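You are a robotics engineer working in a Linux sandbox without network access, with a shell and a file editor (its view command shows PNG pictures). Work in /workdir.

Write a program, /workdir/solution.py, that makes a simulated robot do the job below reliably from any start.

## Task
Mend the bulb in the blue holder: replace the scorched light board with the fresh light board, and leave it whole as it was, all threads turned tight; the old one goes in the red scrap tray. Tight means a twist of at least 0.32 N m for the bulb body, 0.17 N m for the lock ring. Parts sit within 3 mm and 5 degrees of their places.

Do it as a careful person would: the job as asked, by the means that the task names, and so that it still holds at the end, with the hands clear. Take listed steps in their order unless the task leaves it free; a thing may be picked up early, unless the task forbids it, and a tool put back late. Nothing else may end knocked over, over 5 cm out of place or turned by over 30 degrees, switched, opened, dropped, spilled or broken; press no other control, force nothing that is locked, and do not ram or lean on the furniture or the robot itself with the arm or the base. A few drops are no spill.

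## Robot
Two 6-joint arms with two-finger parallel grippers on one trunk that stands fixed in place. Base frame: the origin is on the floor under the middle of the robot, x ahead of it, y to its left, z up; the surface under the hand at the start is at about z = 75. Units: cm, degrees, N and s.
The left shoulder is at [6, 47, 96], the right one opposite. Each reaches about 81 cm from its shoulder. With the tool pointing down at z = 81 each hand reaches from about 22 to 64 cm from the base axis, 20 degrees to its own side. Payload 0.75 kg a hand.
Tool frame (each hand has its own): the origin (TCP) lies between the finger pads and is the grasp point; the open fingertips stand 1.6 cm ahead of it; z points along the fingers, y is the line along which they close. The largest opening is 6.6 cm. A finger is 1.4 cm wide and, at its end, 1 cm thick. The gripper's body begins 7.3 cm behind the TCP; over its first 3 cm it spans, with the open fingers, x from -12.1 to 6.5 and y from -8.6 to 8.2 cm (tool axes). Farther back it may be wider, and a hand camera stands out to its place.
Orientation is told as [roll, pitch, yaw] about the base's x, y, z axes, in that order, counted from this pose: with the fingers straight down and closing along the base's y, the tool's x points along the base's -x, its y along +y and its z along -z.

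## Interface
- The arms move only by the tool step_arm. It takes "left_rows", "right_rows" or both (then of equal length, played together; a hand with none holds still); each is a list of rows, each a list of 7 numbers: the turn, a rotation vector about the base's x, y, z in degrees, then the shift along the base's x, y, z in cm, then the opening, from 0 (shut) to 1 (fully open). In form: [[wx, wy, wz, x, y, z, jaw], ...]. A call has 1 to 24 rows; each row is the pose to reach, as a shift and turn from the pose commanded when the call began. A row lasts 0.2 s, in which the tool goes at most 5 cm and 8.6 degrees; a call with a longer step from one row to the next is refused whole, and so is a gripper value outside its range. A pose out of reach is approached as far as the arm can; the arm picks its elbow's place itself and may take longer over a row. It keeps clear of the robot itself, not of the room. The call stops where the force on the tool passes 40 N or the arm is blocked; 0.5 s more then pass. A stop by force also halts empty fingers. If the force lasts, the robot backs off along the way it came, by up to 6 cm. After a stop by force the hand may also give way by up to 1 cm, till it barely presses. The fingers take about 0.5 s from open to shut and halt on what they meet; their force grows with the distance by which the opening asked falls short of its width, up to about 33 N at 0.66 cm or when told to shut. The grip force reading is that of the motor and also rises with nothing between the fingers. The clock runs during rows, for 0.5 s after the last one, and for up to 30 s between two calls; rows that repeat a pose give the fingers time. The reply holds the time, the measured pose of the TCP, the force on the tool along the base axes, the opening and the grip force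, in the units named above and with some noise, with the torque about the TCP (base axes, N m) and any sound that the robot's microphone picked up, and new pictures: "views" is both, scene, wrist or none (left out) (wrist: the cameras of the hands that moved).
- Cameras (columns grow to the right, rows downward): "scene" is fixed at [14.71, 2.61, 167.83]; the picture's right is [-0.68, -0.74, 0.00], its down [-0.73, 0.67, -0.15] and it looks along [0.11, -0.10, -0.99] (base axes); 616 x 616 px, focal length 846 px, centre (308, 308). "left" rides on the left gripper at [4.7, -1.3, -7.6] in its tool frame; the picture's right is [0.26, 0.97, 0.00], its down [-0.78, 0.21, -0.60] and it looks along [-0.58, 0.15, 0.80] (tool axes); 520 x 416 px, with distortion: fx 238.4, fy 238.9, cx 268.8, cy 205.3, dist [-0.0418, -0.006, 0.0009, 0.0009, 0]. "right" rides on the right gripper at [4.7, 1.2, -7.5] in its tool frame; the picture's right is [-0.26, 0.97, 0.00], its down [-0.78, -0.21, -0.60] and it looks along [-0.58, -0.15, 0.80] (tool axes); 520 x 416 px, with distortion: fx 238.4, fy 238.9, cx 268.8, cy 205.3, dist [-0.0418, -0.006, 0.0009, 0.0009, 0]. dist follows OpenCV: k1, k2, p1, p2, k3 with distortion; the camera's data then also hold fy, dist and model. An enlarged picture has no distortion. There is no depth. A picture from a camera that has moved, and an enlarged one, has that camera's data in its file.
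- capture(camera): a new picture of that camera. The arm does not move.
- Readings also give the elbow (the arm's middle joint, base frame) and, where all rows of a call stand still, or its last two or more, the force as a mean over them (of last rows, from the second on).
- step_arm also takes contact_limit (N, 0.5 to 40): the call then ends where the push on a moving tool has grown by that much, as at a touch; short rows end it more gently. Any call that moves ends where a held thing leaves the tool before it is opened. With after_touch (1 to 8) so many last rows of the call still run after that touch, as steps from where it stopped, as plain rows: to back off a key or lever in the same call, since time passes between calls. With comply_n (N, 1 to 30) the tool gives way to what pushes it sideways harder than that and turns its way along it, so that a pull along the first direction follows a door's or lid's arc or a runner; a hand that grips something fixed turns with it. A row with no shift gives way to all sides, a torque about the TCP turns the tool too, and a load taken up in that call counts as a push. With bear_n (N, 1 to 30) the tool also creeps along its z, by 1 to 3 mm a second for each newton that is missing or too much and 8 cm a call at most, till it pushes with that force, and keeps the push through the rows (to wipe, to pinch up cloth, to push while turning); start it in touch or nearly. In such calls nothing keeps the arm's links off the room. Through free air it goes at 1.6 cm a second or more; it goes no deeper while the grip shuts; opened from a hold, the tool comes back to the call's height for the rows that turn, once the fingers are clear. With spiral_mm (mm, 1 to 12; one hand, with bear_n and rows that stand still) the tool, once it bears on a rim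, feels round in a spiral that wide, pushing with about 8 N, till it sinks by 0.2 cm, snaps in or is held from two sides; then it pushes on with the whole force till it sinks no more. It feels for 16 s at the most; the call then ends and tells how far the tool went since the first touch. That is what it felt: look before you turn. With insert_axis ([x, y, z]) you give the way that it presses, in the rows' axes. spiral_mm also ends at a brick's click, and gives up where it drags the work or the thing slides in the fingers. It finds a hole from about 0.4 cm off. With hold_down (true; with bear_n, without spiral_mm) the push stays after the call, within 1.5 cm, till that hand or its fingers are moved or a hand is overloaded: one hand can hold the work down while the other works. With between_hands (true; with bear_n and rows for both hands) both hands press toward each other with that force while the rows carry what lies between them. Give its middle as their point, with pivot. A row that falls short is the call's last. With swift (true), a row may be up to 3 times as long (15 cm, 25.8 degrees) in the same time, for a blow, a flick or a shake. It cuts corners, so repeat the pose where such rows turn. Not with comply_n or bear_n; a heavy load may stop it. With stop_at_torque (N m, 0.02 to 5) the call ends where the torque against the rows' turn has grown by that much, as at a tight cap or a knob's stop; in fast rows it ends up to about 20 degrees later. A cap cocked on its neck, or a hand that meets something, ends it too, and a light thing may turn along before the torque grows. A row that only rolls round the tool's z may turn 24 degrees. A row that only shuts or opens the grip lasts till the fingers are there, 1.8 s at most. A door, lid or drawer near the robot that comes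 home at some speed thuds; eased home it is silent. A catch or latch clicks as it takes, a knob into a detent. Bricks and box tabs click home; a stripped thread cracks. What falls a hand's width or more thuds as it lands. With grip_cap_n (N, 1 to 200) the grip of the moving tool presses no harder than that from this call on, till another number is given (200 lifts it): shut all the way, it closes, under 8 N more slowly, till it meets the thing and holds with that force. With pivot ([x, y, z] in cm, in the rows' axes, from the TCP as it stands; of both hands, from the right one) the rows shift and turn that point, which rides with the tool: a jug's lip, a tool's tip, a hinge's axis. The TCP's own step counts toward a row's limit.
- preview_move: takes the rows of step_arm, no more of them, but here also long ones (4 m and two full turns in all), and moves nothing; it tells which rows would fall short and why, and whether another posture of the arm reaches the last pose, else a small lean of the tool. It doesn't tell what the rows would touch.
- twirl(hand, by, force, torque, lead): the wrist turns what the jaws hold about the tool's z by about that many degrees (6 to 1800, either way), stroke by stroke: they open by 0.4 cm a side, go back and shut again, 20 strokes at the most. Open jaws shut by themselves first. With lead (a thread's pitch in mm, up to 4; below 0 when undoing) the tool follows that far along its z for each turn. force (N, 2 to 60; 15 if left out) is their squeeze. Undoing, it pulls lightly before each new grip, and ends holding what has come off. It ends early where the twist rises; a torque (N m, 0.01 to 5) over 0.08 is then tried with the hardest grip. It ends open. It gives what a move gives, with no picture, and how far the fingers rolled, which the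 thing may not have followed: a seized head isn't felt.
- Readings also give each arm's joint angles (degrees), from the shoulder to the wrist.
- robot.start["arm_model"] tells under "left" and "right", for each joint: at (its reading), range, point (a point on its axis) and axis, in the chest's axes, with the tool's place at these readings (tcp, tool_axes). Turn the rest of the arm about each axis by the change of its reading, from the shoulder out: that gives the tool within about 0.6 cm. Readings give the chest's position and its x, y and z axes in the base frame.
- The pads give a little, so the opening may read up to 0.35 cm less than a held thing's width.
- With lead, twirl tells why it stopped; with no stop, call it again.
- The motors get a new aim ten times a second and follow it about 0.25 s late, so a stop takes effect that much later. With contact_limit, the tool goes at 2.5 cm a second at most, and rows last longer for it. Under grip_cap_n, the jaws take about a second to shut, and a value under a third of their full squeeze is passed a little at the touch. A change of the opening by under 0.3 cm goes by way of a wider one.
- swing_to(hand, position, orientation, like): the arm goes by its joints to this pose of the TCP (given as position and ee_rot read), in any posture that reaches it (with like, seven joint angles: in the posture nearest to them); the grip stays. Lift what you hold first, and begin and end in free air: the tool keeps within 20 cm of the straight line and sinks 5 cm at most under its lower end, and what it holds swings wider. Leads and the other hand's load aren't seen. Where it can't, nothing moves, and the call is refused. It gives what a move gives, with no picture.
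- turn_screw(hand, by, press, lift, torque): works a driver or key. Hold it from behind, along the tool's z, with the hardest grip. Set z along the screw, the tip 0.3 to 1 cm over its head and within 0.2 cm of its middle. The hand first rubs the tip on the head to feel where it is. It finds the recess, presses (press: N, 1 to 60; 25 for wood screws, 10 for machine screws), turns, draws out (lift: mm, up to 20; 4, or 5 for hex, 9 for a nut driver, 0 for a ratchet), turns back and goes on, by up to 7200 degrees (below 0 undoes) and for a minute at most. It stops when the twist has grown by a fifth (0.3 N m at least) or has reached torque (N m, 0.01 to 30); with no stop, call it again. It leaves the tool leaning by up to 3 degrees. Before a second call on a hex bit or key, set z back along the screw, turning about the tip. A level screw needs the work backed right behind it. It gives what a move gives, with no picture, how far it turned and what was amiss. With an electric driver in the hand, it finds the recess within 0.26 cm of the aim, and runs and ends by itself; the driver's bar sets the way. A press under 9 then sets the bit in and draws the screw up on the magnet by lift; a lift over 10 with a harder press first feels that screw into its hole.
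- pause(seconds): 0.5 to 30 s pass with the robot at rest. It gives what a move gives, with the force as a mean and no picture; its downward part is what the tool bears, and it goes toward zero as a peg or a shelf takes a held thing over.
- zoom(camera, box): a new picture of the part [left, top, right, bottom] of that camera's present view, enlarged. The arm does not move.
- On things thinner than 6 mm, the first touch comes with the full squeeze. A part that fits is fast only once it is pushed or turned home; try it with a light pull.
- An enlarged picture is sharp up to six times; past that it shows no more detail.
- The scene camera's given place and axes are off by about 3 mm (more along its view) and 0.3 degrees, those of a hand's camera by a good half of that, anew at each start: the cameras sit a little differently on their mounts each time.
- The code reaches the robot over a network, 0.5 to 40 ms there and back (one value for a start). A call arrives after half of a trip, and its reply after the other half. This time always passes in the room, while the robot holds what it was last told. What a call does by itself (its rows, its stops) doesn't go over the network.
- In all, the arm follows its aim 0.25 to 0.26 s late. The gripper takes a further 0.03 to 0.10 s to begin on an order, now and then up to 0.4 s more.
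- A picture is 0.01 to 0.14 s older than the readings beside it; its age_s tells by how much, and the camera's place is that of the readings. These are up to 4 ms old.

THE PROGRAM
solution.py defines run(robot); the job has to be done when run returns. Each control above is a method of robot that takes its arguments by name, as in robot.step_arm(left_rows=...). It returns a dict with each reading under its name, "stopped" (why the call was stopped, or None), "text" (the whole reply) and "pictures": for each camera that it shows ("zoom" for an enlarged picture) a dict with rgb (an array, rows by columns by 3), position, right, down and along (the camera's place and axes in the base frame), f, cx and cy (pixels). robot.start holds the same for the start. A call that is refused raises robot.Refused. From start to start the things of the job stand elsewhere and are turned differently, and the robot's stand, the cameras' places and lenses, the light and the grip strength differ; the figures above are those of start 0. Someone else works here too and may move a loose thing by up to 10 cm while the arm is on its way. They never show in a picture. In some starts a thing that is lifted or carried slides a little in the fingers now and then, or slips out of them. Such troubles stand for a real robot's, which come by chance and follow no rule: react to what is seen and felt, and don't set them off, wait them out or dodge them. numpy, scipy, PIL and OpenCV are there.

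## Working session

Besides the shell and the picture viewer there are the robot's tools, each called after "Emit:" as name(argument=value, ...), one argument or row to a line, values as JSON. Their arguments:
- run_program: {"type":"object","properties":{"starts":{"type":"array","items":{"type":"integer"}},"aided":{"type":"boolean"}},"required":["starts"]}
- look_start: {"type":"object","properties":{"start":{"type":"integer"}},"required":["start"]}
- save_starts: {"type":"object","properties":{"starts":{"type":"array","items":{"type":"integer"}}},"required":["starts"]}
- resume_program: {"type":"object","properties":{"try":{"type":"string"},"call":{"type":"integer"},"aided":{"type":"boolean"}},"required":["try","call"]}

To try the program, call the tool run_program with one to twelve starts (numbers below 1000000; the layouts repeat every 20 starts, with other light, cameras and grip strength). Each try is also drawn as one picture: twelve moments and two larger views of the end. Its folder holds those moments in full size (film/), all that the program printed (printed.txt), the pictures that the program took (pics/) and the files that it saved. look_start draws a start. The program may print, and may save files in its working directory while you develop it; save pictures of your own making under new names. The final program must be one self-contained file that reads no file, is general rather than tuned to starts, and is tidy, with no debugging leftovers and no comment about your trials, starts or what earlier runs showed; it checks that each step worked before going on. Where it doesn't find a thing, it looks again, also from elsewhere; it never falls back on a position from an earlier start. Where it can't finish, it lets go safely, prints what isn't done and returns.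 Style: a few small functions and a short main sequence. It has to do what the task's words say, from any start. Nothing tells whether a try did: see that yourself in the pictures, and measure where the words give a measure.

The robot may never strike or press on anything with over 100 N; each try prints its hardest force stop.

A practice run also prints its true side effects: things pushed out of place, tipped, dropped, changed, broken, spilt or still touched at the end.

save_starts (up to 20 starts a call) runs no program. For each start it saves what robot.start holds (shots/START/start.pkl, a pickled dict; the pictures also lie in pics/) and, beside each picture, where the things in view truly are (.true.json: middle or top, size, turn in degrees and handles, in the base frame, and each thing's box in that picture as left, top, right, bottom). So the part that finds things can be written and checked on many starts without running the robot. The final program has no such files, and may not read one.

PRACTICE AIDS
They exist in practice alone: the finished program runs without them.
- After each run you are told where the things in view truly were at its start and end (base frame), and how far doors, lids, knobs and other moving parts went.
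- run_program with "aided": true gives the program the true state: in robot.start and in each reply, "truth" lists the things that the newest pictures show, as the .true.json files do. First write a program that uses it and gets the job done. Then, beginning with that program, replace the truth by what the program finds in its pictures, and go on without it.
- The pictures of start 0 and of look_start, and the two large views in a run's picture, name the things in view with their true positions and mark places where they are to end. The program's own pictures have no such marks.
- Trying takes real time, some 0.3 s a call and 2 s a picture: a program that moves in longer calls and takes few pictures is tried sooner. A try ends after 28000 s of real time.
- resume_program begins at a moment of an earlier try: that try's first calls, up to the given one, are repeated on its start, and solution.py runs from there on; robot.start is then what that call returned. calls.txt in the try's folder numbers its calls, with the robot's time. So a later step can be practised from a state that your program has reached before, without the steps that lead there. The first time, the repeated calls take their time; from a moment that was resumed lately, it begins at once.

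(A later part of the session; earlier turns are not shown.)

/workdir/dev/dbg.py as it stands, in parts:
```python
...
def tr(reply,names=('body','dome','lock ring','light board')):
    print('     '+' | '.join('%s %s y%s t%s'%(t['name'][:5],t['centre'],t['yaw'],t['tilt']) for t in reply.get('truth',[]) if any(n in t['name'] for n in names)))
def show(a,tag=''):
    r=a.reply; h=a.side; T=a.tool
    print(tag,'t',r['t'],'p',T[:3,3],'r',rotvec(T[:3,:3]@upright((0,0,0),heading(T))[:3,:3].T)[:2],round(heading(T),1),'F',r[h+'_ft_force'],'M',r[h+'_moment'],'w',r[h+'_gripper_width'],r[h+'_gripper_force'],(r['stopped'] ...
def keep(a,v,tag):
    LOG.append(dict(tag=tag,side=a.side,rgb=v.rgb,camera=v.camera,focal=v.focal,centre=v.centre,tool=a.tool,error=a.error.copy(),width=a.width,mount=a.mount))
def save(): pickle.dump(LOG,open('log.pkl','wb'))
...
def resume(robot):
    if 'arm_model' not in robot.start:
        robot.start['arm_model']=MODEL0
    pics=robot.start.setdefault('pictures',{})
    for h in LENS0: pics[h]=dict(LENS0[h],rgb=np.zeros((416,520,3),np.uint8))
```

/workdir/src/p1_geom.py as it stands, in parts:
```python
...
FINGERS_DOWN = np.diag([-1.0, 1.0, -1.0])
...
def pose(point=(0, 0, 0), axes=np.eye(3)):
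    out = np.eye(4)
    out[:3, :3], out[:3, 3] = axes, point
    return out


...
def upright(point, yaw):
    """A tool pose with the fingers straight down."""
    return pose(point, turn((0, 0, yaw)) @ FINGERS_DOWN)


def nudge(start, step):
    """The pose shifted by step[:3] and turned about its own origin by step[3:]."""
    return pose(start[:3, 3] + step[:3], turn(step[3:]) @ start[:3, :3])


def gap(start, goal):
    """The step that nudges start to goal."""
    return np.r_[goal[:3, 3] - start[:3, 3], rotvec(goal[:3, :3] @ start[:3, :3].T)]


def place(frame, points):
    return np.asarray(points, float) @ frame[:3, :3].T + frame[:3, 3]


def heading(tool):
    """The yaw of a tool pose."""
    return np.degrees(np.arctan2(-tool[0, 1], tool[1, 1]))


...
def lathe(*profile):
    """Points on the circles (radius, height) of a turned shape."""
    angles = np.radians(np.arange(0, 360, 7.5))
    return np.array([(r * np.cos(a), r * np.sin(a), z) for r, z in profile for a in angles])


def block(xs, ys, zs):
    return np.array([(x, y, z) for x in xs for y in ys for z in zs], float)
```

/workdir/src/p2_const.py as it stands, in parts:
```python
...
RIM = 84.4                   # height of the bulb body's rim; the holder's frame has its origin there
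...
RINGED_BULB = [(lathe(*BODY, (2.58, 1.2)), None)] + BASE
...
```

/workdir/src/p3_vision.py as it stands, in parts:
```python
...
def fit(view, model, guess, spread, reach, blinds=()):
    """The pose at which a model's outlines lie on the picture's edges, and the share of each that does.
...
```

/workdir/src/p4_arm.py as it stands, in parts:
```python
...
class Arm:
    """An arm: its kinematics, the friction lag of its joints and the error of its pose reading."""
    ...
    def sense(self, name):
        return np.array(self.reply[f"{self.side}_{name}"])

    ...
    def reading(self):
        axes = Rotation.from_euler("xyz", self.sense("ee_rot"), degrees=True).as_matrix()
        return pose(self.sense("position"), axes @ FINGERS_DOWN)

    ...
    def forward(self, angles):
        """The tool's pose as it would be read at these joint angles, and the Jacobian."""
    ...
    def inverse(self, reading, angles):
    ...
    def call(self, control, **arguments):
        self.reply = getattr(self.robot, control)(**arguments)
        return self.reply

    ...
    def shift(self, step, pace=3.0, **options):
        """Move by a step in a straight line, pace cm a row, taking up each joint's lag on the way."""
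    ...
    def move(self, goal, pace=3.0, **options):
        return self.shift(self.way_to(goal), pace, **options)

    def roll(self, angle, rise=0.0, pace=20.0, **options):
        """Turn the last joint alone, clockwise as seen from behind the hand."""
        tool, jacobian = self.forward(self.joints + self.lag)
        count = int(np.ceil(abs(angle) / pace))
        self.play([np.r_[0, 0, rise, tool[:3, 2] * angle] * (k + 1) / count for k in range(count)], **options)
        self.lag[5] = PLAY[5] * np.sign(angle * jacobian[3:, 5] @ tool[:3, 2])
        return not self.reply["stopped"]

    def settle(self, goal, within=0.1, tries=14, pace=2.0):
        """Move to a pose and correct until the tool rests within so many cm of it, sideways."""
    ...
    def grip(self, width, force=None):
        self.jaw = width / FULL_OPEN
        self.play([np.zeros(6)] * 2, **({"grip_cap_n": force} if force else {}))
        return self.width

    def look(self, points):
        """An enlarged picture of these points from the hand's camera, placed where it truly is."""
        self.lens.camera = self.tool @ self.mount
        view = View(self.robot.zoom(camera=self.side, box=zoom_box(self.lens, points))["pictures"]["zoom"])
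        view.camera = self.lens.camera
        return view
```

```bash
cd /workdir && ls && ls src dev runs && cat src/p1_geom.py src/p2_const.py
```

```text
dev
pics
runs
shots
solution.py
src
start0
dev:
a1.py
a2.py
a3.py
a4.py
a5.py
a6.py
a7.py
arm0.py
common.py
dbg.py
dv.py
e1.py
e2.py
e3.py
e4.py
e5.py
e6.py
e7.py
e8.py
kin.py
kinconst.py
last.sh
lib0.py
m.png
m2.png
mk.sh
mont.py
ov.py
ov0.png
ov1.png
ov2.png
ov3.png
plot.py
start0const.py
vis0.py

runs:
002_start0
003_start0
004_start0
005_start0
005_start1
006_start1
007_start1
008_start0
009_start0
010_start0

src:
p1_geom.py
p2_const.py
p3_vision.py
p4_arm.py
import cv2
import numpy as np
from scipy import ndimage
from scipy.optimize import least_squares
from scipy.spatial.transform import Rotation

# ---------------------------------------------------------------- poses (4 x 4; cm and degrees)

FINGERS_DOWN = np.diag([-1.0, 1.0, -1.0])


def turn(rotvec):
    return Rotation.from_rotvec(np.array(rotvec, float), degrees=True).as_matrix()


def rotvec(matrix):
    return Rotation.from_matrix(matrix[:3, :3]).as_rotvec(degrees=True)


def pose(point=(0, 0, 0), axes=np.eye(3)):
    out = np.eye(4)
    out[:3, :3], out[:3, 3] = axes, point
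    return out


def lift(height):
    return pose((0, 0, height))


def upright(point, yaw):
    """A tool pose with the fingers straight down."""
    return pose(point, turn((0, 0, yaw)) @ FINGERS_DOWN)


def nudge(start, step):
    """The pose shifted by step[:3] and turned about its own origin by step[3:]."""
    return pose(start[:3, 3] + step[:3], turn(step[3:]) @ start[:3, :3])


def gap(start, goal):
    """The step that nudges start to goal."""
    return np.r_[goal[:3, 3] - start[:3, 3], rotvec(goal[:3, :3] @ start[:3, :3].T)]


def place(frame, points):
    return np.asarray(points, float) @ frame[:3, :3].T + frame[:3, 3]


def heading(tool):
    """The yaw of a tool pose."""
    return np.degrees(np.arctan2(-tool[0, 1], tool[1, 1]))


def tilt(frame):
    return np.degrees(np.arccos(min(1.0, abs(frame[2, 2]))))


def length(vector):
    return float(np.linalg.norm(vector))


def lathe(*profile):
    """Points on the circles (radius, height) of a turned shape."""
    angles = np.radians(np.arange(0, 360, 7.5))
    return np.array([(r * np.cos(a), r * np.sin(a), z) for r, z in profile for a in angles])


def block(xs, ys, zs):
    return np.array([(x, y, z) for x in xs for y in ys for z in zs], float)


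# ---------------------------------------------------------------- the things and the hand

TABLE = 75.0
RIM = 84.4                   # height of the bulb body's rim; the holder's frame has its origin there
FULL_OPEN = 6.6
EDGE_MIN = 5                 # weakest colour step that counts as an edge
WOOD, BLUE, BRIGHT = (1, 0, -1), (-0.6, 0, 0.6), (0.4, 0.4, 0.4)

CAP = [(2.94 * np.cos(a), 1.25 + 2.94 * np.sin(a)) for a in np.radians(np.arange(0, 90, 7.5))]
BODY = [(1.8, -4.0), (2.9, -0.45), (2.9, 0.0)]
BASE = [(lathe((2.9, -7.8), (2.9, -7.55)), BLUE), (block((-4.5, 4.5), (-4.5, 4.5), (-9.4, -7.8)), WOOD)]
WHOLE_BULB = [(lathe(*BODY, (2.94, 0.05), *[(r, z + 0.05) for r, z in CAP]), None)] + BASE
RINGED_BULB = [(lathe(*BODY, (2.58, 1.2)), None)] + BASE
BARE_BULB = [(lathe(*BODY), None)] + BASE

JOINTS = [0, 1, 3, 4, 5, 6]  # the arm's real joints among the seven readings
PLAY = np.array([0.13, 0.72, 0.42, 0.18, 0.2, 0.22])   # how far each joint trails its command, degrees
```

```bash
cd /workdir && cat src/p3_vision.py src/p4_arm.py
```

```text
# ---------------------------------------------------------------- fitting outlines to pictures

class View:
    """A picture with its camera."""

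    def __init__(self, picture):
        self.rgb = picture["rgb"]
        self.camera = pose(picture["position"], np.c_[picture["right"], picture["down"], picture["along"]])
        self.focal = np.array([picture["f"], picture.get("fy", picture["f"])])
        self.centre = np.array([picture["cx"], picture["cy"]])
        self.radial = picture.get("dist", (0, 0))[:2]
        self.size = np.array(self.rgb.shape[1::-1])
        self.smooth = cv2.GaussianBlur(self.rgb.astype(np.float32), (0, 0), 0.9)

    def project(self, points):
        local = (np.asarray(points, float) - self.camera[:3, 3]) @ self.camera[:3, :3]
        flat = local[..., :2] / np.maximum(local[..., 2:], 0.3)
        r2 = np.minimum((flat ** 2).sum(-1, keepdims=True), 3.0)
        return self.centre + self.focal * flat * (1 + r2 * (self.radial[0] + r2 * self.radial[1]))

    def colours(self, pixels):
        """The colours at an n x m grid of pixel positions; NaN outside the picture."""
        grid = (pixels - 0.5).astype(np.float32)
        return cv2.remap(self.smooth, grid, None, cv2.INTER_LINEAR, borderValue=(np.nan,) * 3)

    def pixels_per_cm(self, point):
        return self.focal[0] / max(1.0, (point - self.camera[:3, 3]) @ self.camera[:3, 2])

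    def mask(self, bodies, margin=0):
        """The pixels covered by convex bodies."""
        mask = np.zeros(self.rgb.shape[:2], np.uint8)
        for body in bodies:
            hull = cv2.convexHull(np.clip(self.project(body), -2e4, 2e4).astype(np.int32))
            cv2.fillConvexPoly(mask, hull, 1)
            if margin:
                cv2.polylines(mask, [hull], True, 1, 2 * margin)
        return mask


def outline(view, frame, shape, hidden):
    """Points on the visible outline of a convex shape, and their outward normals in the picture."""
    pixels = view.project(place(frame, shape))
    ring = cv2.convexHull(pixels.astype(np.float32), returnPoints=False).ravel()
    ring = np.r_[ring, ring[0]]
    sides = np.diff(pixels[ring], axis=0)
    run = np.r_[0, np.cumsum(np.linalg.norm(sides, axis=1) + 1e-6)]
    marks = np.linspace(0, run[-1], int(np.clip(run[-1] / 4, 40, 200)), endpoint=False)
    side = np.searchsorted(run, marks, "right") - 1
    points = np.c_[tuple(np.interp(marks, run, shape[ring, k]) for k in range(3))]
    normals = sides[side][:, ::-1] * (1, -1) / np.diff(run)[side, None]
    spots = view.project(place(frame, points))
    normals *= np.sign(((spots - pixels.mean(0)) * normals).sum(1))[:, None]
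    cols, rows = np.clip(spots, 0, view.size - 1).astype(int).T
    seen = ((spots > 3) & (spots < view.size - 3)).all(1) & (hidden[rows, cols] == 0)
    return points[seen], normals[seen]


def edge_strength(view, spots, normals, offsets, tint):
    """How sharply the tint (with None: any colour) falls outward, at offsets along each normal."""
    line = spots[:, None] + normals[:, None] * offsets[None, :, None]
    fall = view.colours(line - 0.7 * normals[:, None]) - view.colours(line + 0.7 * normals[:, None])
    strength = np.linalg.norm(fall, axis=2) / 1.5 if tint is None else fall @ np.array(tint, np.float32)
    return np.maximum(np.nan_to_num(strength), 0)


def best_shift(view, spots, normals, tint, reach):
    """The shift in the picture, of reach pixels at most, that lays an outline on the most edges."""
    offsets = np.arange(-reach - 1.0, reach + 2)
    votes = np.sqrt(np.minimum(edge_strength(view, spots, normals, offsets, tint), 30))
    votes = ndimage.gaussian_filter1d(ndimage.maximum_filter1d(votes, 3, axis=1), 1 + reach / 25, axis=1)
    steps = np.arange(-reach, reach + 1, 1 + reach // 25)
    shifts = np.array([(x, y) for x in steps for y in steps if x * x + y * y <= reach ** 2])
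    columns = np.rint(shifts @ normals.T + reach + 1).astype(int)
    return shifts[votes[np.arange(len(spots)), columns].sum(1).argmax()]


def find_edges(view, spots, normals, tint, window):
    """The strongest edge near each spot, to a fraction of a pixel, and whether there is one."""
    offsets = np.arange(-window, window + 0.25, 0.5)
    strength = edge_strength(view, spots, normals, offsets, tint)
    peak = (strength * (1 - 0.4 * (offsets / window) ** 2))[:, 1:-1].argmax(1) + 1
    before, top, after = (strength[np.arange(len(spots)), peak + k] for k in (-1, 0, 1))
    fine = np.clip((after - before) / (4 * np.maximum(2 * top - before - after, 1e-3)), -0.5, 0.5)
    found = (top > EDGE_MIN) & (top >= 0.95 * np.maximum(before, after))
    return spots + normals * (offsets[peak] + fine)[:, None], found


def fit(view, model, guess, spread, reach, blinds=()):
    """The pose at which a model's outlines lie on the picture's edges, and the share of each that does.

    model lists (convex shape, tint), the nearest first; spread tells how far the guess may be off
    (3 shifts, 3 turns); the outlines are sought within reach cm; blinds are bodies in front.
    """
    step, blind = np.zeros(6), view.mask(blinds, 3)
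    for window in (7, 5, 3, 2.5):
        frame, hidden, matches = nudge(guess, step), blind, []
        for shape, tint in model:
            points, normals = outline(view, frame, shape, hidden)
            hidden = hidden | view.mask([place(frame, shape)], 3)
            if len(points) < 8:
                matches.append((points[:0], normals[:0], normals[:0], 8))
                continue
            spots = view.project(place(frame, points))
            if window == 7:
                pixels = int(reach * view.pixels_per_cm(place(frame, shape).mean(0))) + 1
                spots = spots + best_shift(view, spots, normals, tint, pixels)
            edges, found = find_edges(view, spots, normals, tint, min(window, 3 + 4 * reach))
            matches.append((points[found], normals[found], edges[found], len(points)))

        def misfits(trial):
            moved = nudge(guess, trial)
            return [((view.project(place(moved, p)) - e) * n).sum(1) for p, n, e, _ in matches]

        def residuals(trial):
            misfit = np.concatenate(misfits(trial))
            soft = misfit * np.sqrt(np.log1p(misfit ** 2 + 1e-9) / (misfit ** 2 + 1e-9))
            return np.r_[0.6 * soft, trial / spread]

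        step = least_squares(residuals, step, x_scale=[0.1] * 3 + [1] * 3, max_nfev=25).x
    return nudge(guess, step), [(np.abs(m) < 1.3).sum() / match[3] for m, match in zip(misfits(step), matches)]


def zoom_box(view, points):
    """A box of the picture's own shape, inside it, round these points."""
    pixels = np.clip(view.project(points), 0, view.size)
    low, high = pixels.min(0), pixels.max(0)
    size = view.size * np.clip(((high - low) / view.size).max(), 1 / 6, 1)
    corner = np.clip((low + high - size) / 2, 0, view.size - size)
    return [int(v) for v in (*corner, *(corner + size))]


# ---------------------------------------------------------------- one arm

class Arm:
    """An arm: its kinematics, the friction lag of its joints and the error of its pose reading."""

    def __init__(self, robot, side):
        start, model = robot.start, robot.start["arm_model"][side]
        chest = pose(start["chest position"], np.transpose(start["chest axes"]))
        self.robot, self.side, self.reply = robot, side, start
        self.zero = np.array(model["at"])[JOINTS]
        self.range = np.array(model["range"])[JOINTS]
        self.pivots = place(chest, model["point"])[JOINTS]
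        self.axes = np.array([chest[:3, :3] @ model["axis"][j] / length(model["axis"][j]) for j in JOINTS])
        self.home = chest @ pose(model["tcp"], Rotation.from_matrix(np.transpose(model["tool_axes"])).as_matrix())
        self.lens = View(start["pictures"][side])
        self.mount = np.linalg.inv(self.home) @ self.lens.camera
        self.lag, self.error, self.jaw = np.zeros(6), np.zeros(6), 1.0

    def sense(self, name):
        return np.array(self.reply[f"{self.side}_{name}"])

    @property
    def reading(self):
        axes = Rotation.from_euler("xyz", self.sense("ee_rot"), degrees=True).as_matrix()
        return pose(self.sense("position"), axes @ FINGERS_DOWN)

    @property
    def tool(self):
        """Where the tool truly is, as far as is known."""
        return nudge(self.reading, self.error)

    @property
    def width(self):
        return float(self.sense("gripper_width"))

    @property
    def joints(self):
        """The joint readings, refined by the finer pose reading."""
        angles = self.sense("joint angles")[JOINTS]
        tool, jacobian = self.forward(angles)
        weights = np.repeat([3.0, 1.0], 3)
        system = np.vstack([jacobian * weights[:, None], np.eye(6)])
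        return angles + np.linalg.lstsq(system, np.r_[gap(tool, self.reading) * weights, np.zeros(6)], rcond=None)[0]

    def forward(self, angles):
        """The tool's pose as it would be read at these joint angles, and the Jacobian."""
        chain, axes, pivots = np.eye(4), [], []
        for axis, pivot, angle in zip(self.axes, self.pivots, angles - self.zero):
            axes.append(chain[:3, :3] @ axis)
            pivots.append(place(chain, pivot))
            spin = turn(axis * angle)
            chain = chain @ pose(pivot - spin @ pivot, spin)
        tool = chain @ self.home
        return tool, np.vstack([np.radians(np.cross(axes, tool[:3, 3] - pivots).T), np.transpose(axes)])

    def inverse(self, reading, angles):
        for _ in range(12):
            tool, jacobian = self.forward(angles)
            miss = gap(tool, reading)
            if length(miss) < 0.002:
                break
            step = np.linalg.solve(jacobian.T @ jacobian + 1e-5 * np.eye(6), jacobian.T @ miss)
            angles = angles + step / max(1.0, np.abs(step).max() / 15)
        return angles

    def call(self, control, **arguments):
        self.reply = getattr(self.robot, control)(**arguments)
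        return self.reply

    def play(self, steps, **options):
        """Send rows, given as steps from the commanded pose."""
        rows = [[float(v) for v in (*step[3:], *step[:3], self.jaw)] for step in steps]
        return self.call("step_arm", **{self.side + "_rows": rows}, **options)

    def shift(self, step, pace=3.0, **options):
        """Move by a step in a straight line, pace cm a row, taking up each joint's lag on the way."""
        count = int(np.clip(np.ceil(max(length(step[:3]) / pace, length(step[3:]) / 6.5)), 1, 24))
        first = angles = turned = self.joints
        origin, jacobian = self.forward(first)
        lag, slack, way, steps = self.lag, jacobian @ self.lag, np.zeros(6), []
        for share in np.arange(1, count + 1) / count:
            angles = self.inverse(nudge(origin, step * share), angles)
            going = np.abs(angles - turned) > (0.03, 0.05, 0.08, 0.12, 0.12, 0.3)
            way = np.where(going, np.sign(angles - turned), way)
            lag = np.where(going & (way * lag < PLAY), way * PLAY, lag)
            turned = np.where(going, angles, turned)
            steps.append(gap(origin, nudge(nudge(origin, step * share), self.forward(angles)[1] @ lag - slack)))
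        self.play(steps, **options)
        last = self.joints
        moved = np.abs(last - first) > (0.1, 0.2, 0.25, 0.3, 0.35, 0.3)
        way = np.where(np.abs(last - first) < 3, np.sign(last - first), way)
        lag = lag + angles - last
        self.lag = np.where(moved, way * PLAY, np.clip(lag, -PLAY, PLAY) if self.reply["stopped"] else lag)
        return not self.reply["stopped"]

    def way_to(self, goal):
        return gap(self.reading, nudge(goal, -self.error))

    def move(self, goal, pace=3.0, **options):
        return self.shift(self.way_to(goal), pace, **options)

    def roll(self, angle, rise=0.0, pace=20.0, **options):
        """Turn the last joint alone, clockwise as seen from behind the hand."""
        tool, jacobian = self.forward(self.joints + self.lag)
        count = int(np.ceil(abs(angle) / pace))
        self.play([np.r_[0, 0, rise, tool[:3, 2] * angle] * (k + 1) / count for k in range(count)], **options)
        self.lag[5] = PLAY[5] * np.sign(angle * jacobian[3:, 5] @ tool[:3, 2])
        return not self.reply["stopped"]

    def settle(self, goal, within=0.1, tries=14, pace=2.0):
        """Move to a pose and correct until the tool rests within so many cm of it, sideways."""
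        for _ in range(tries):
            miss = self.way_to(goal)
            if length(miss[:2]) < within and abs(miss[2]) < 1.5 * within and length(miss[3:]) < 0.4 + 4 * within:
                return True
            self.shift(miss * (1 if length(miss[:3]) > 0.5 else 0.75), pace)
        return False

    def grip(self, width, force=None):
        self.jaw = width / FULL_OPEN
        self.play([np.zeros(6)] * 2, **({"grip_cap_n": force} if force else {}))
        return self.width

    def look(self, points):
        """An enlarged picture of these points from the hand's camera, placed where it truly is."""
        self.lens.camera = self.tool @ self.mount
        view = View(self.robot.zoom(camera=self.side, box=zoom_box(self.lens, points))["pictures"]["zoom"])
        view.camera = self.lens.camera
        return view
```

```bash
cd /workdir && cat dev/mk.sh dev/dbg.py dev/e7.py dev/e8.py dev/dv.py dev/last.sh dev/mont.py; head -c 1500 dev/start0const.py
```

```text
cd /workdir; cat src/p1*.py src/p2*.py src/p3*.py src/p4*.py dev/dbg.py dev/start0const.py dev/$1.py > solution.py

import pickle
np.set_printoptions(precision=2, suppress=True, linewidth=170)
LOG=[]
def tr(reply,names=('body','dome','lock ring','light board')):
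    print('     '+' | '.join('%s %s y%s t%s'%(t['name'][:5],t['centre'],t['yaw'],t['tilt']) for t in reply.get('truth',[]) if any(n in t['name'] for n in names)))
def show(a,tag=''):
    r=a.reply; h=a.side; T=a.tool
    print(tag,'t',r['t'],'p',T[:3,3],'r',rotvec(T[:3,:3]@upright((0,0,0),heading(T))[:3,:3].T)[:2],round(heading(T),1),'F',r[h+'_ft_force'],'M',r[h+'_moment'],'w',r[h+'_gripper_width'],r[h+'_gripper_force'],(r['stopped'] or '')[:90],{k:v for k,v in r.items() if not k.startswith(('left','right','chest','truth','pictures','text','stopped','arm_model')) and k!='t'} or '')
def keep(a,v,tag):
    LOG.append(dict(tag=tag,side=a.side,rgb=v.rgb,camera=v.camera,focal=v.focal,centre=v.centre,tool=a.tool,error=a.error.copy(),width=a.width,mount=a.mount))
def save(): pickle.dump(LOG,open('log.pkl','wb'))
def align(a,H,model,wide=False,blinds=(),tag=''):
    v=a.look(place(H,block((-5.5,5.5),(-5.5,5.5),(-8,))).tolist()+place(H,lathe((3.7,0),(3.7,3))).tolist()); keep(a,v,tag or 'align')
    g=H
    if wide: g,s=fit(v,[model[0],model[2]],g,np.array([1,1,.7,4,4,3]),3.5,blinds)
    f,s=fit(v,model,g,np.array([.5,.5,.4,2,2,2]),.4 if wide else .25,blinds)
    a.error=gap(a.reading,H@np.linalg.inv(f)@a.tool)
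    print('align',tag,gap(H,f),np.array(s),'error',a.error)
def resume(robot):
    if 'arm_model' not in robot.start:
        robot.start['arm_model']=MODEL0
    pics=robot.start.setdefault('pictures',{})
    for h in LENS0: pics[h]=dict(LENS0[h],rgb=np.zeros((416,520,3),np.uint8))
def run(robot):
    A=Arm(robot,'right'); L=Arm(robot,'left'); H=pose((36,-4.5,RIM)); at=lambda z,yaw=0:upright((36,-4.5,z),yaw)
    L.move(upright((36,18,95),-90))
    g=upright((36,10,84),-90); g[:3,:3]=turn((-40,0,0))@g[:3,:3]; L.move(g); L.move(g)
    def side(): tr(robot.zoom(camera='left',box=[170,140,310,252]))
    A.move(at(94)); align(A,H,WHOLE_BULB,True)
    A.settle(at(93),.3)
    for w in (0,2.5):
        A.grip(w); keep(A,A.look(place(A.tool,block((-2,2),(-3,3),(0,2.6)))),'fingers')
    A.grip(6.6)
    A.settle(at(90),.15); align(A,H,WHOLE_BULB); A.settle(at(86.4),.15,pace=1); align(A,H,WHOLE_BULB)
    A.grip(0,15); show(A,'grip'); keep(A,A.look(place(A.tool,lathe((4,-3),(4,3)))),'dome gripped')
    A.move(at(90),.5); show(A,'pull'); keep(A,A.look(place(A.tool,lathe((4,-3),(4,3)))),'dome held')
    A.move(upright((27,-12,90),0)); A.move(upright((27,-12,78.3),0)); A.move(upright((27,-12,75.5),0),.3,contact_limit=6); show(A,'down')
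    A.grip(6.6); A.move(upright((27,-12,92),0))
    A.settle(at(90),.2); align(A,H,RINGED_BULB); A.settle(at(86.4),.08,pace=1); align(A,H,RINGED_BULB); A.settle(at(86.35),.08)
    side()
    A.grip(0,25); show(A,'grip'); side()
    for i in range(5):
        A.shift(np.array([0,0,0,0,0,3.])); show(A,'turn'); tr(A.reply,['lock'])
    for i in range(4):
        r=A.call('twirl',hand='right',by=-180,force=20,lead=-2); show(A,'twirl'); side()
        if A.sense('gripper_force')>5: break
    print(r['text'])
    save()
def run(robot):
    resume(robot)
    A=Arm(robot,'right'); H=pose((36,-4.5,RIM)); at=lambda z,yaw=0:upright((36,-4.5,z),yaw)
    A.error=np.array([-0.1,0.38,-0.47,-3.3,-5.5,2.3])
    def side(): tr(robot.zoom(camera='left',box=[170,140,310,252]),['lock','scorch','body'])
    A.grip(6.6); A.move(at(90)); A.roll(110); A.settle(at(90,-110),.2); e=A.error[2]; align(A,H,RINGED_BULB); A.error[2]=e
    A.settle(at(86.35,-110),.08,pace=1); show(A,'at')
    A.grip(0,25); show(A,'grip'); side()
    for d in [4]*3+[8]*4+[46]+[60]*4:
        A.roll(-d); show(A,'turn'); tr(A.reply,['lock'])
        if d==60:
            A.shift(np.array([0,0,.4,0,0,0]),.2); show(A,'  pull'); tr(A.reply,['lock'])
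            A.shift(np.array([0,0,-.4,0,0,0]),.2)
    side()
    save()
import pickle, json, sys, glob
for f in ['src/p1_geom.py','src/p3_vision.py']: exec(open('/workdir/'+f).read())
np.set_printoptions(precision=2, suppress=True, linewidth=170)
EDGE_MIN=5
def loadpic(path):
    p={k:(np.array(v) if isinstance(v,list) else v) for k,v in json.load(open(path[:-4]+'.json')).items()}
    p['rgb']=np.ascontiguousarray(cv2.imread(path)[...,::-1]); return p
def draw(view,model,frame,blinds=(),k=1,im=None):
    if im is None: im=cv2.resize(view.rgb,None,fx=k,fy=k,interpolation=cv2.INTER_CUBIC)
    hidden=view.mask(blinds,3)
    for shape,tint in model:
        pts,n=outline(view,frame,shape,hidden); hidden=hidden|view.mask([place(frame,shape)],3)
        for u in view.project(place(frame,pts)): cv2.circle(im,tuple(np.int32((u*k-.5)*16)),10,(0,255,0),-1,cv2.LINE_AA,4)
    return im
def sheet(ims,cols,out='/workdir/dev/m.png',h=None):
    if h: ims=[cv2.resize(i,(int(i.shape[1]*h/i.shape[0]),h),interpolation=cv2.INTER_AREA) for i in ims]
    H=max(i.shape[0] for i in ims);W=max(i.shape[1] for i in ims); C=[]
    for i in ims:
        c=np.zeros((H,W,3),np.uint8); c[:i.shape[0],:i.shape[1]]=i; C.append(c)
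    while len(C)%cols: C.append(C[0]*0)
    cv2.imwrite(out,np.vstack([np.hstack(C[i:i+cols]) for i in range(0,len(C),cols)])[...,::-1])
def toolpose(st,h): return pose(st[h+'_position'],Rotation.from_euler('xyz',st[h+'_ee_rot'],degrees=True).as_matrix()@FINGERS_DOWN)
cd /workdir; R=$(ls -d runs/* | tail -1); echo $R; head -c -1400 $R/printed.txt | cut -c1-${1:-260}; tail -1 $R/calls.txt
import sys, cv2, numpy as np, os
def mont(files,out,cols=3,h=None):
    ims=[cv2.imread(f) for f in files]
    H=h or max(i.shape[0] for i in ims)
    if h: ims=[cv2.resize(i,(int(i.shape[1]*h/i.shape[0]),h),interpolation=cv2.INTER_AREA) for i in ims]
    W=max(i.shape[1] for i in ims)
    cells=[]
    for f,i in zip(files,ims):
        c=np.zeros((H,W,3),np.uint8); c[:i.shape[0],:i.shape[1]]=i
        cv2.putText(c,os.path.basename(f)[:-4],(5,18),0,0.55,(0,255,255),1)
        cells.append(c)
    while len(cells)%cols: cells.append(np.zeros((H,W,3),np.uint8))
    cv2.imwrite(out,np.vstack([np.hstack(cells[i:i+cols]) for i in range(0,len(cells),cols)]))
if __name__=='__main__':
    mont(sys.argv[4:],sys.argv[1],int(sys.argv[2]),int(sys.argv[3]) or None)

MODEL0={'left': {'at': [54.28, 27.32, 0.01, 62.42, -0.05, 91.29, 53.98], 'range': [[-175.0, 175.0], [-104.0, 70.0], [0.0, 0.0], [2.0, 178.0], [-175.0, 175.0], [-105.0, 126.0], [-175.0, 175.0]], 'point': [[6.0, 47.0, -4.8], [6.0, 47.0, 0.0], [6.0, 47.0, 0.0], [17.13, 31.53, 23.92], [28.8, 15.29, 24.01], [34.64, 7.17, 24.06], [34.54, 7.33, 13.58]], 'axis': [[0.0, 0.0, -1.0], [0.8119, 0.5838, 0.0], [0.0, 0.0, 0.0], [0.8119, 0.5838, 0.0], [-0.5838, 0.8119, -0.0045], [0.8119, 0.5838, 0.0009], [0.0098, -0.0152, 0.9998]], 'slides': [False, False, False, False, False, False, False], 'tcp': [34.45, 7.47, 4.08], 'tool_axes': [[-0.9999, 0.0044, 0.0091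], [0.0046, 0.9999, 0.0152], [-0.009, 0.0152, -0.9998]]}, 'right': {'at': [40.29, 5.71, 0.0, 85.27, 0.22, 89.88, 39.99], 'range': [[-175.0, 175.0], [-104.0, 70.0], [0.0, 0.0], [2.0, 178.0], [-175.0, 175.0], [-105.0, 126.0], [-175.0, 175.0]], 'point': [[6.0, -47.0, -4.8], [6.0, -47.0, 0.0], [6.0, -47.0, 0.0], [12.8, -41.24, 29.26], [28.05, -28.3, 28.91], [35.68, -21.84, 28.74], [35.53, -21.91, 18.27]], 'axis': [[0.0, 0.0, 1.0], [-0.6467, 0.7627, 0.0], [0.0, 0.0, 0.0], [-0.6467, 0.7627, 0.0], [0.7626, 0.6466, -0.0172], [-0.6467, 0.7628, 0.0038], [-0.014, -0.0069, -0.9999]], 'slides': [False, False, False, False, False, False, False], 'tcp': [35.4, -21.98, 8.77], 'tool_axes': [[-0.9999, -0.0044, 0.0132], [-0.0044, 1.0, -0.0068], [-0.0132, -0.0069, -0.9999]]}}
LENS0={'left': {'position': [29.82, 6.11, 107.66], 'right': [-0.2517, 0.9676, 0.0175
```

View /workdir/start0/pics/000_scene.png

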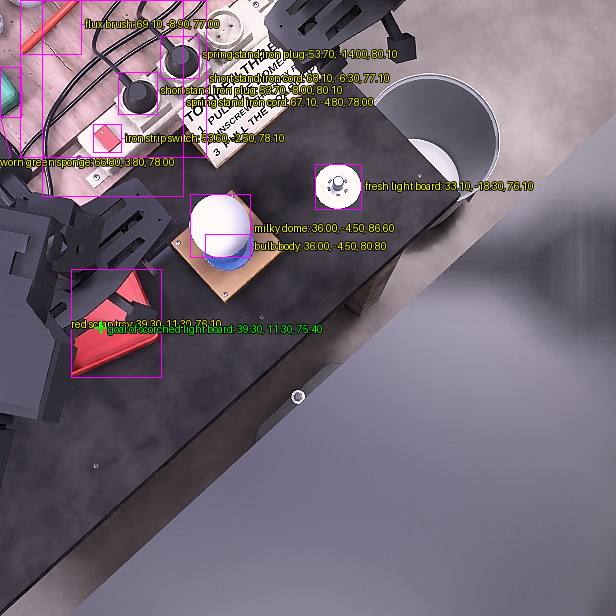

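```bash
cd /workdir && cat runs/010_start0/printed.txt | cut -c1-230 | tail -45; tail -5 runs/010_start0/calls.txt; ls shots/0; cat shots/0/pics/*scene*.true.json 2>/dev/null | head -c 3000
```

```text
align  [-0.05 -0.38 -0.22  0.07  0.13  0.3 ] [0.84 1.   1.  ] error [-0.06  0.77 -0.25 -3.39 -5.62  2.  ]
at t 49.2 p [35.96 -4.44 86.45] r [-0.04  0.05] -109.9 F [-6.2, -6.7, -0.4] M [0.11, -0.06, -0.05] w 6.6 0.1  
grip t 51.1 p [35.89 -4.39 86.45] r [-0.02  0.16] -109.7 F [-3.3, -5.7, 0.9] M [0.11, -0.05, -0.05] w 5.06 22.9  
     bulb  [36.0, -4.5, 80.8] y-90.0 t0 | lock  [36.0, -4.5, 84.9] y-90.0 t0 | scorc [36.0, -4.5, 85.0] y-90.0 t0
turn t 52.0 p [35.91 -4.38 86.46] r [0.15 0.46] -107.7 F [-2.2, -0.3, 1.6] M [-0.16, 0.07, -0.25] w 5.08 22.4  
     lock  [36.0, -4.5, 84.9] y-90.0 t0
turn t 52.7 p [35.93 -4.37 86.45] r [0.23 0.36] -103.6 F [-5.3, -5.1, -0.3] M [0.15, -0.1, -0.34] w 5.04 21.3  
     lock  [36.0, -4.5, 84.9] y-90.0 t0
turn t 53.4 p [35.94 -4.37 86.45] r [0.24 0.39] -100.2 F [-0.2, 1.8, 3.3] M [-0.15, 0.15, -0.31] w 5.04 21.2  
     lock  [36.0, -4.5, 84.9] y-87.0 t0
turn t 54.1 p [35.96 -4.36 86.45] r [0.39 0.51] -91.6 F [-4.7, -6.4, 0.7] M [0.03, -0.32, -0.29] w 5.04 21.2  
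     lock  [36.0, -4.5, 84.9] y-78.0 t0
turn t 54.8 p [35.98 -4.36 86.46] r [0.49 0.61] -83.1 F [-4.8, -5.1, 0.4] M [-0.05, -0.28, -0.17] w 5.04 20.6  
     lock  [36.0, -4.5, 84.9] y-70.0 t0
turn t 55.6 p [36.   -4.35 86.47] r [0.61 0.8 ] -74.3 F [-4.9, -5.4, -0.6] M [-0.02, -0.19, -0.07] w 5.04 21.1  
     lock  [36.0, -4.5, 84.9] y-61.0 t0
turn t 56.3 p [36.05 -4.37 86.49] r [0.8  0.92] -66.1 F [-4.4, -3.9, 1.6] M [-0.08, -0.12, -0.04] w 5.04 21.3  
     lock  [36.0, -4.5, 84.9] y-53.0 t0
turn t 57.5 p [36.14 -4.3  86.53] r [1.28 1.68] -20.6 F [-3.5, -2.9, 0.4] M [-0.12, -0.08, -0.05] w 5.04 21.2  
     lock  [36.0, -4.5, 84.9] y-8.0 t0
turn t 58.6 p [36.13 -4.17 86.58] r [1.57 2.39] 39.7 F [-2.2, -0.8, 0.7] M [-0.29, -0.45, -0.06] w 5.06 21.4  
     lock  [36.0, -4.5, 84.9] y52.0 t0
  pull t 59.5 p [36.03 -4.19 86.74] r [1.34 2.75] 40.4 F [-1.5, 0.7, -14.0] M [0.13, -0.23, -0.05] w 5.06 22.1  
     lock  [36.0, -4.5, 84.9] y52.0 t0
turn t 61.5 p [36.04 -4.15 86.74] r [1.77 3.37] 99.8 F [-3.8, -3.5, 8.1] M [0.0, -0.37, -0.05] w 5.07 21.7  
     lock  [36.0, -4.5, 84.9] y112.0 t0
  pull t 62.4 p [36.05 -4.24 86.9 ] r [1.44 3.5 ] 100.5 F [-1.7, 0.0, -14.2] M [0.25, -0.12, -0.06] w 5.07 21.5  
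     lock  [36.0, -4.5, 84.9] y112.0 t0
turn t 64.4 p [36.11 -4.24 86.78] r [1.7  4.09] 159.6 F [2.3, 4.7, 5.9] M [-0.45, 0.0, 0.0] w 5.08 21.5  
     lock  [36.0, -4.5, 85.0] y171.0 t0
  pull t 65.4 p [36.09 -4.23 86.85] r [1.33 4.24] 160.2 F [-0.9, -0.5, -18.3] M [0.19, -0.09, -0.12] w 5.06 21.7  
     lock  [36.0, -4.5, 85.0] y171.0 t0
turn t 67.4 p [36.1  -4.18 86.69] r [1.62 4.46] -140.1 F [1.4, 3.0, 4.7] M [-0.47, -0.31, -0.06] w 5.06 22.2  
     lock  [36.0, -4.5, 85.0] y-128.0 t0
  pull t 68.3 p [35.99 -4.28 86.96] r [1.13 4.96] -139.7 F [-1.6, 0.1, -12.3] M [0.09, -0.23, -0.05] w 5.04 21.2  
     lock  [36.0, -4.5, 85.0] y-128.0 t0
     bulb  [36.0, -4.5, 80.8] y-90.0 t0 | lock  [36.0, -4.5, 85.0] y-128.0 t0 | scorc [36.0, -4.5, 85.0] y-90.0 t0
72 66.3 s step_arm
73 67.4 s step_arm
74 68.3 s step_arm
75 69.2 s step_arm
76 69.2 s zoom
pics
start.pkl
{"time_s": 0.0, "things": [{"name": "bulb body", "centre": [36.0, -4.5, 80.8], "size": [5.8, 5.8, 7.3], "yaw": -90.0, "tilt": 0, "foot_top_z": [77.1, 84.4], "box": [205, 234, 250, 257]}, {"name": "fresh light board", "centre": [33.1, -18.3, 76.1], "size": [5.2, 5.2, 2.2], "yaw": 46.0, "tilt": 0, "foot_top_z": [75.0, 77.2], "box": [315, 164, 361, 209]}, {"name": "milky dome", "centre": [36.0, -4.5, 86.6], "size": [5.9, 5.9, 4.2], "yaw": -90.0, "tilt": 0, "foot_top_z": [84.5, 88.6], "box": [190, 194, 250, 257]}, {"name": "red scrap tray", "top": [39.3, 11.3, 75.4], "size": [10.0, 8.0], "yaw": -108.0}, {"name": "red scrap tray", "centre": [39.3, 11.3, 76.1], "size": [11.0, 9.0, 2.2], "yaw": -108.0, "tilt": 0, "foot_top_z": [75.0, 77.2], "box": [71, 269, 161, 377]}, {"name": "spring stand iron plug", "centre": [53.7, -14.0, 80.1], "size": [3.4, 3.4, 4.2], "yaw": 90.0, "tilt": 0, "foot_top_z": [78.0, 82.2], "box": [160, 36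, 199, 78]}, {"name": "iron strip switch", "centre": [53.6, -2.5, 78.1], "moves": "turns", "axis": [0.0, 1.0, 0.0], "pivot": [53.7, -2.5, 77.8], "now": -12.0, "shut_open": [-12.0, 12.0], "box": [93, 124, 121, 152]}, {"name": "short stand iron plug", "centre": [53.7, -8.0, 80.1], "size": [3.4, 3.4, 4.2], "yaw": 90.0, "tilt": 0, "foot_top_z": [78.0, 82.2], "box": [118, 72, 157, 114]}, {"name": "empty bulb housing", "centre": [60.1, 22.8, 76.9], "size": [5.8, 5.7, 7.3], "yaw": 71.0, "tilt": 76, "foot_top_z": [73.0, 80.9]}, {"name": "worn green sponge", "centre": [66.8, 3.8, 78.0], "corners": [[69.7, 5.8, 78.3], [64.4, 6.4, 78.3], [63.9, 1.7, 78.3], [69.2, 1.2, 78.3]], "top_z": 79.5, "box": [0, 67, 21, 117]}, {"name": "spring stand iron cord", "centre": [67.1, -4.8, 78.0], "corners": [[86.2, -22.4, 76.8], [84.8, 16.0, 89.3], [52.8, 19.4, 75.5], [63.2, -23.1, 76.8]], "top_z": 89.8, "box": [42, 0, 183, 196]}, {"name": "teal sponge", "centre": [69.7, 11.4, 78.3], "corners": [[73.2, 8.8, 78.7], [72.8, 14.4, 78.7], [66.2, 13.9, 78.7], [66.6, 8.4, 78.7]], "top_z": 80.1}, {"name": "short stand iron cord", "centre": [68.1, -6.3, 77.1], "corners": [[90.5, -23.0, 76.7], [77.1, 26.2, 83.3], [54.1, 19.1, 75.2], [63.1, -26.0, 76.7]], "top_z": 83.4, "box": [20, 0, 206, 157]}, {"name": "bottle cap", "centre": [76.6, 10.8, 91.3], "size": [2.5, 2.5, 3.0], "yaw": -90.0, "tilt": 0, "foot_top_z": [89.8, 92.8]}, {"name": "spare led board", "centre": [72.0, -0.1, 79.3], "size": [5.3, 5.2, 1.4], "yaw": -93.0, "tilt": 77, "foot_top_z": [76.6, 82.0]}, {"name": "flux brush", "centre": [69.1, -8.9, 77.0], "size": [13.8, 1.0, 1.0], "yaw": -85.0, "tilt": 0, "foot_top_z": [76.5, 77.5], "box": [20, 0, 81, 54]}]}
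```

```bash
cd /workdir && python3 - <<'E'
import re
s=open('src/p4_arm.py').read()
s=s.replace('''        self.lag, self.error, self.jaw = np.zeros(6), np.zeros(6), 1.0
''','''        self.lag, self.error, self.jaw = np.zeros(6), np.zeros(6), 1.0
        self.aim = upright(self.home[:3, 3], 0)
''')
s=s.replace('''        return self.call("step_arm", **{self.side + "_rows": rows}, **options)
''','''        self.aim = nudge(self.aim, steps[-1])
        return self.call("step_arm", **{self.side + "_rows": rows}, **options)

    def sync(self, reading):
        self.aim = reading
        angles = Rotation.from_matrix(reading[:3, :3] @ FINGERS_DOWN).as_euler("xyz", degrees=True)
        self.call("swing_to", hand=self.side, position=reading[:3, 3].tolist(), orientation=angles.tolist(),
                  like=self.sense("joint angles").tolist())
''')
s=s.replace('''        tool, jacobian = self.forward(self.joints + self.lag)
        count''','''        tool, jacobian = self.aim, self.forward(self.joints)[1]
        count''')
open('src/p4_arm.py','w').write(s)
E
cat > dev/e9.py <<'E'
def run(robot):
    resume(robot)
    A=Arm(robot,'right'); H=pose((36,-4.5,RIM)); at=lambda z,yaw=0:upright((36,-4.5,z),yaw)
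    A.error=np.array([-0.1,0.5,-0.47,-3.3,-5.5,2.2])
    def side(): tr(robot.zoom(camera='left',box=[170,140,310,252]),['lock','scorch','body'])
    def lg(): print('   lag',A.inverse(A.aim,A.joints)-A.joints,'est',A.lag,'q',A.joints)
    A.grip(6.6); A.move(at(90,-140)); A.sync(nudge(at(90,-140),-A.error)); show(A,'sync'); lg()
    A.settle(at(90,-140),.15); lg()
    for i in range(6):
        v=A.look(place(H,block((-5.5,5.5),(-5.5,5.5),(-8,))).tolist()+place(H,lathe((3.7,0),(3.7,3))).tolist()); keep(A,v,'yaw')
        f,s=fit(v,RINGED_BULB,H,np.array([.5,.5,.4,2,2,2]),.5)
        print('yaw',round(heading(A.tool)),gap(A.reading,H@np.linalg.inv(f)@A.tool),np.array(s),A.reading[:3,3],A.joints)
        A.roll(55)
    for k in range(3):
        A.settle(at(86.45+.1*k,-110),.08,pace=1); show(A,'at'); lg()
        A.grip(0,25)
        for d in [55]*6:
            A.roll(-d); show(A,'turn')
            A.shift(np.array([0,0,.3,0,0,0]),.2); show(A,'  pull'); tr(A.reply,['lock'])
            if A.sense('ft_force')[2]>-6: break
            A.shift(np.array([0,0,-.3,0,0,0]),.2)
        else:
            A.grip(6.2); A.roll(330); continue
        break
    A.shift(np.array([0,0,1,0,0,0]),.2); show(A,'  pull'); side()
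    save()
E
sh dev/mk.sh e9
```

```text
(no output)
```

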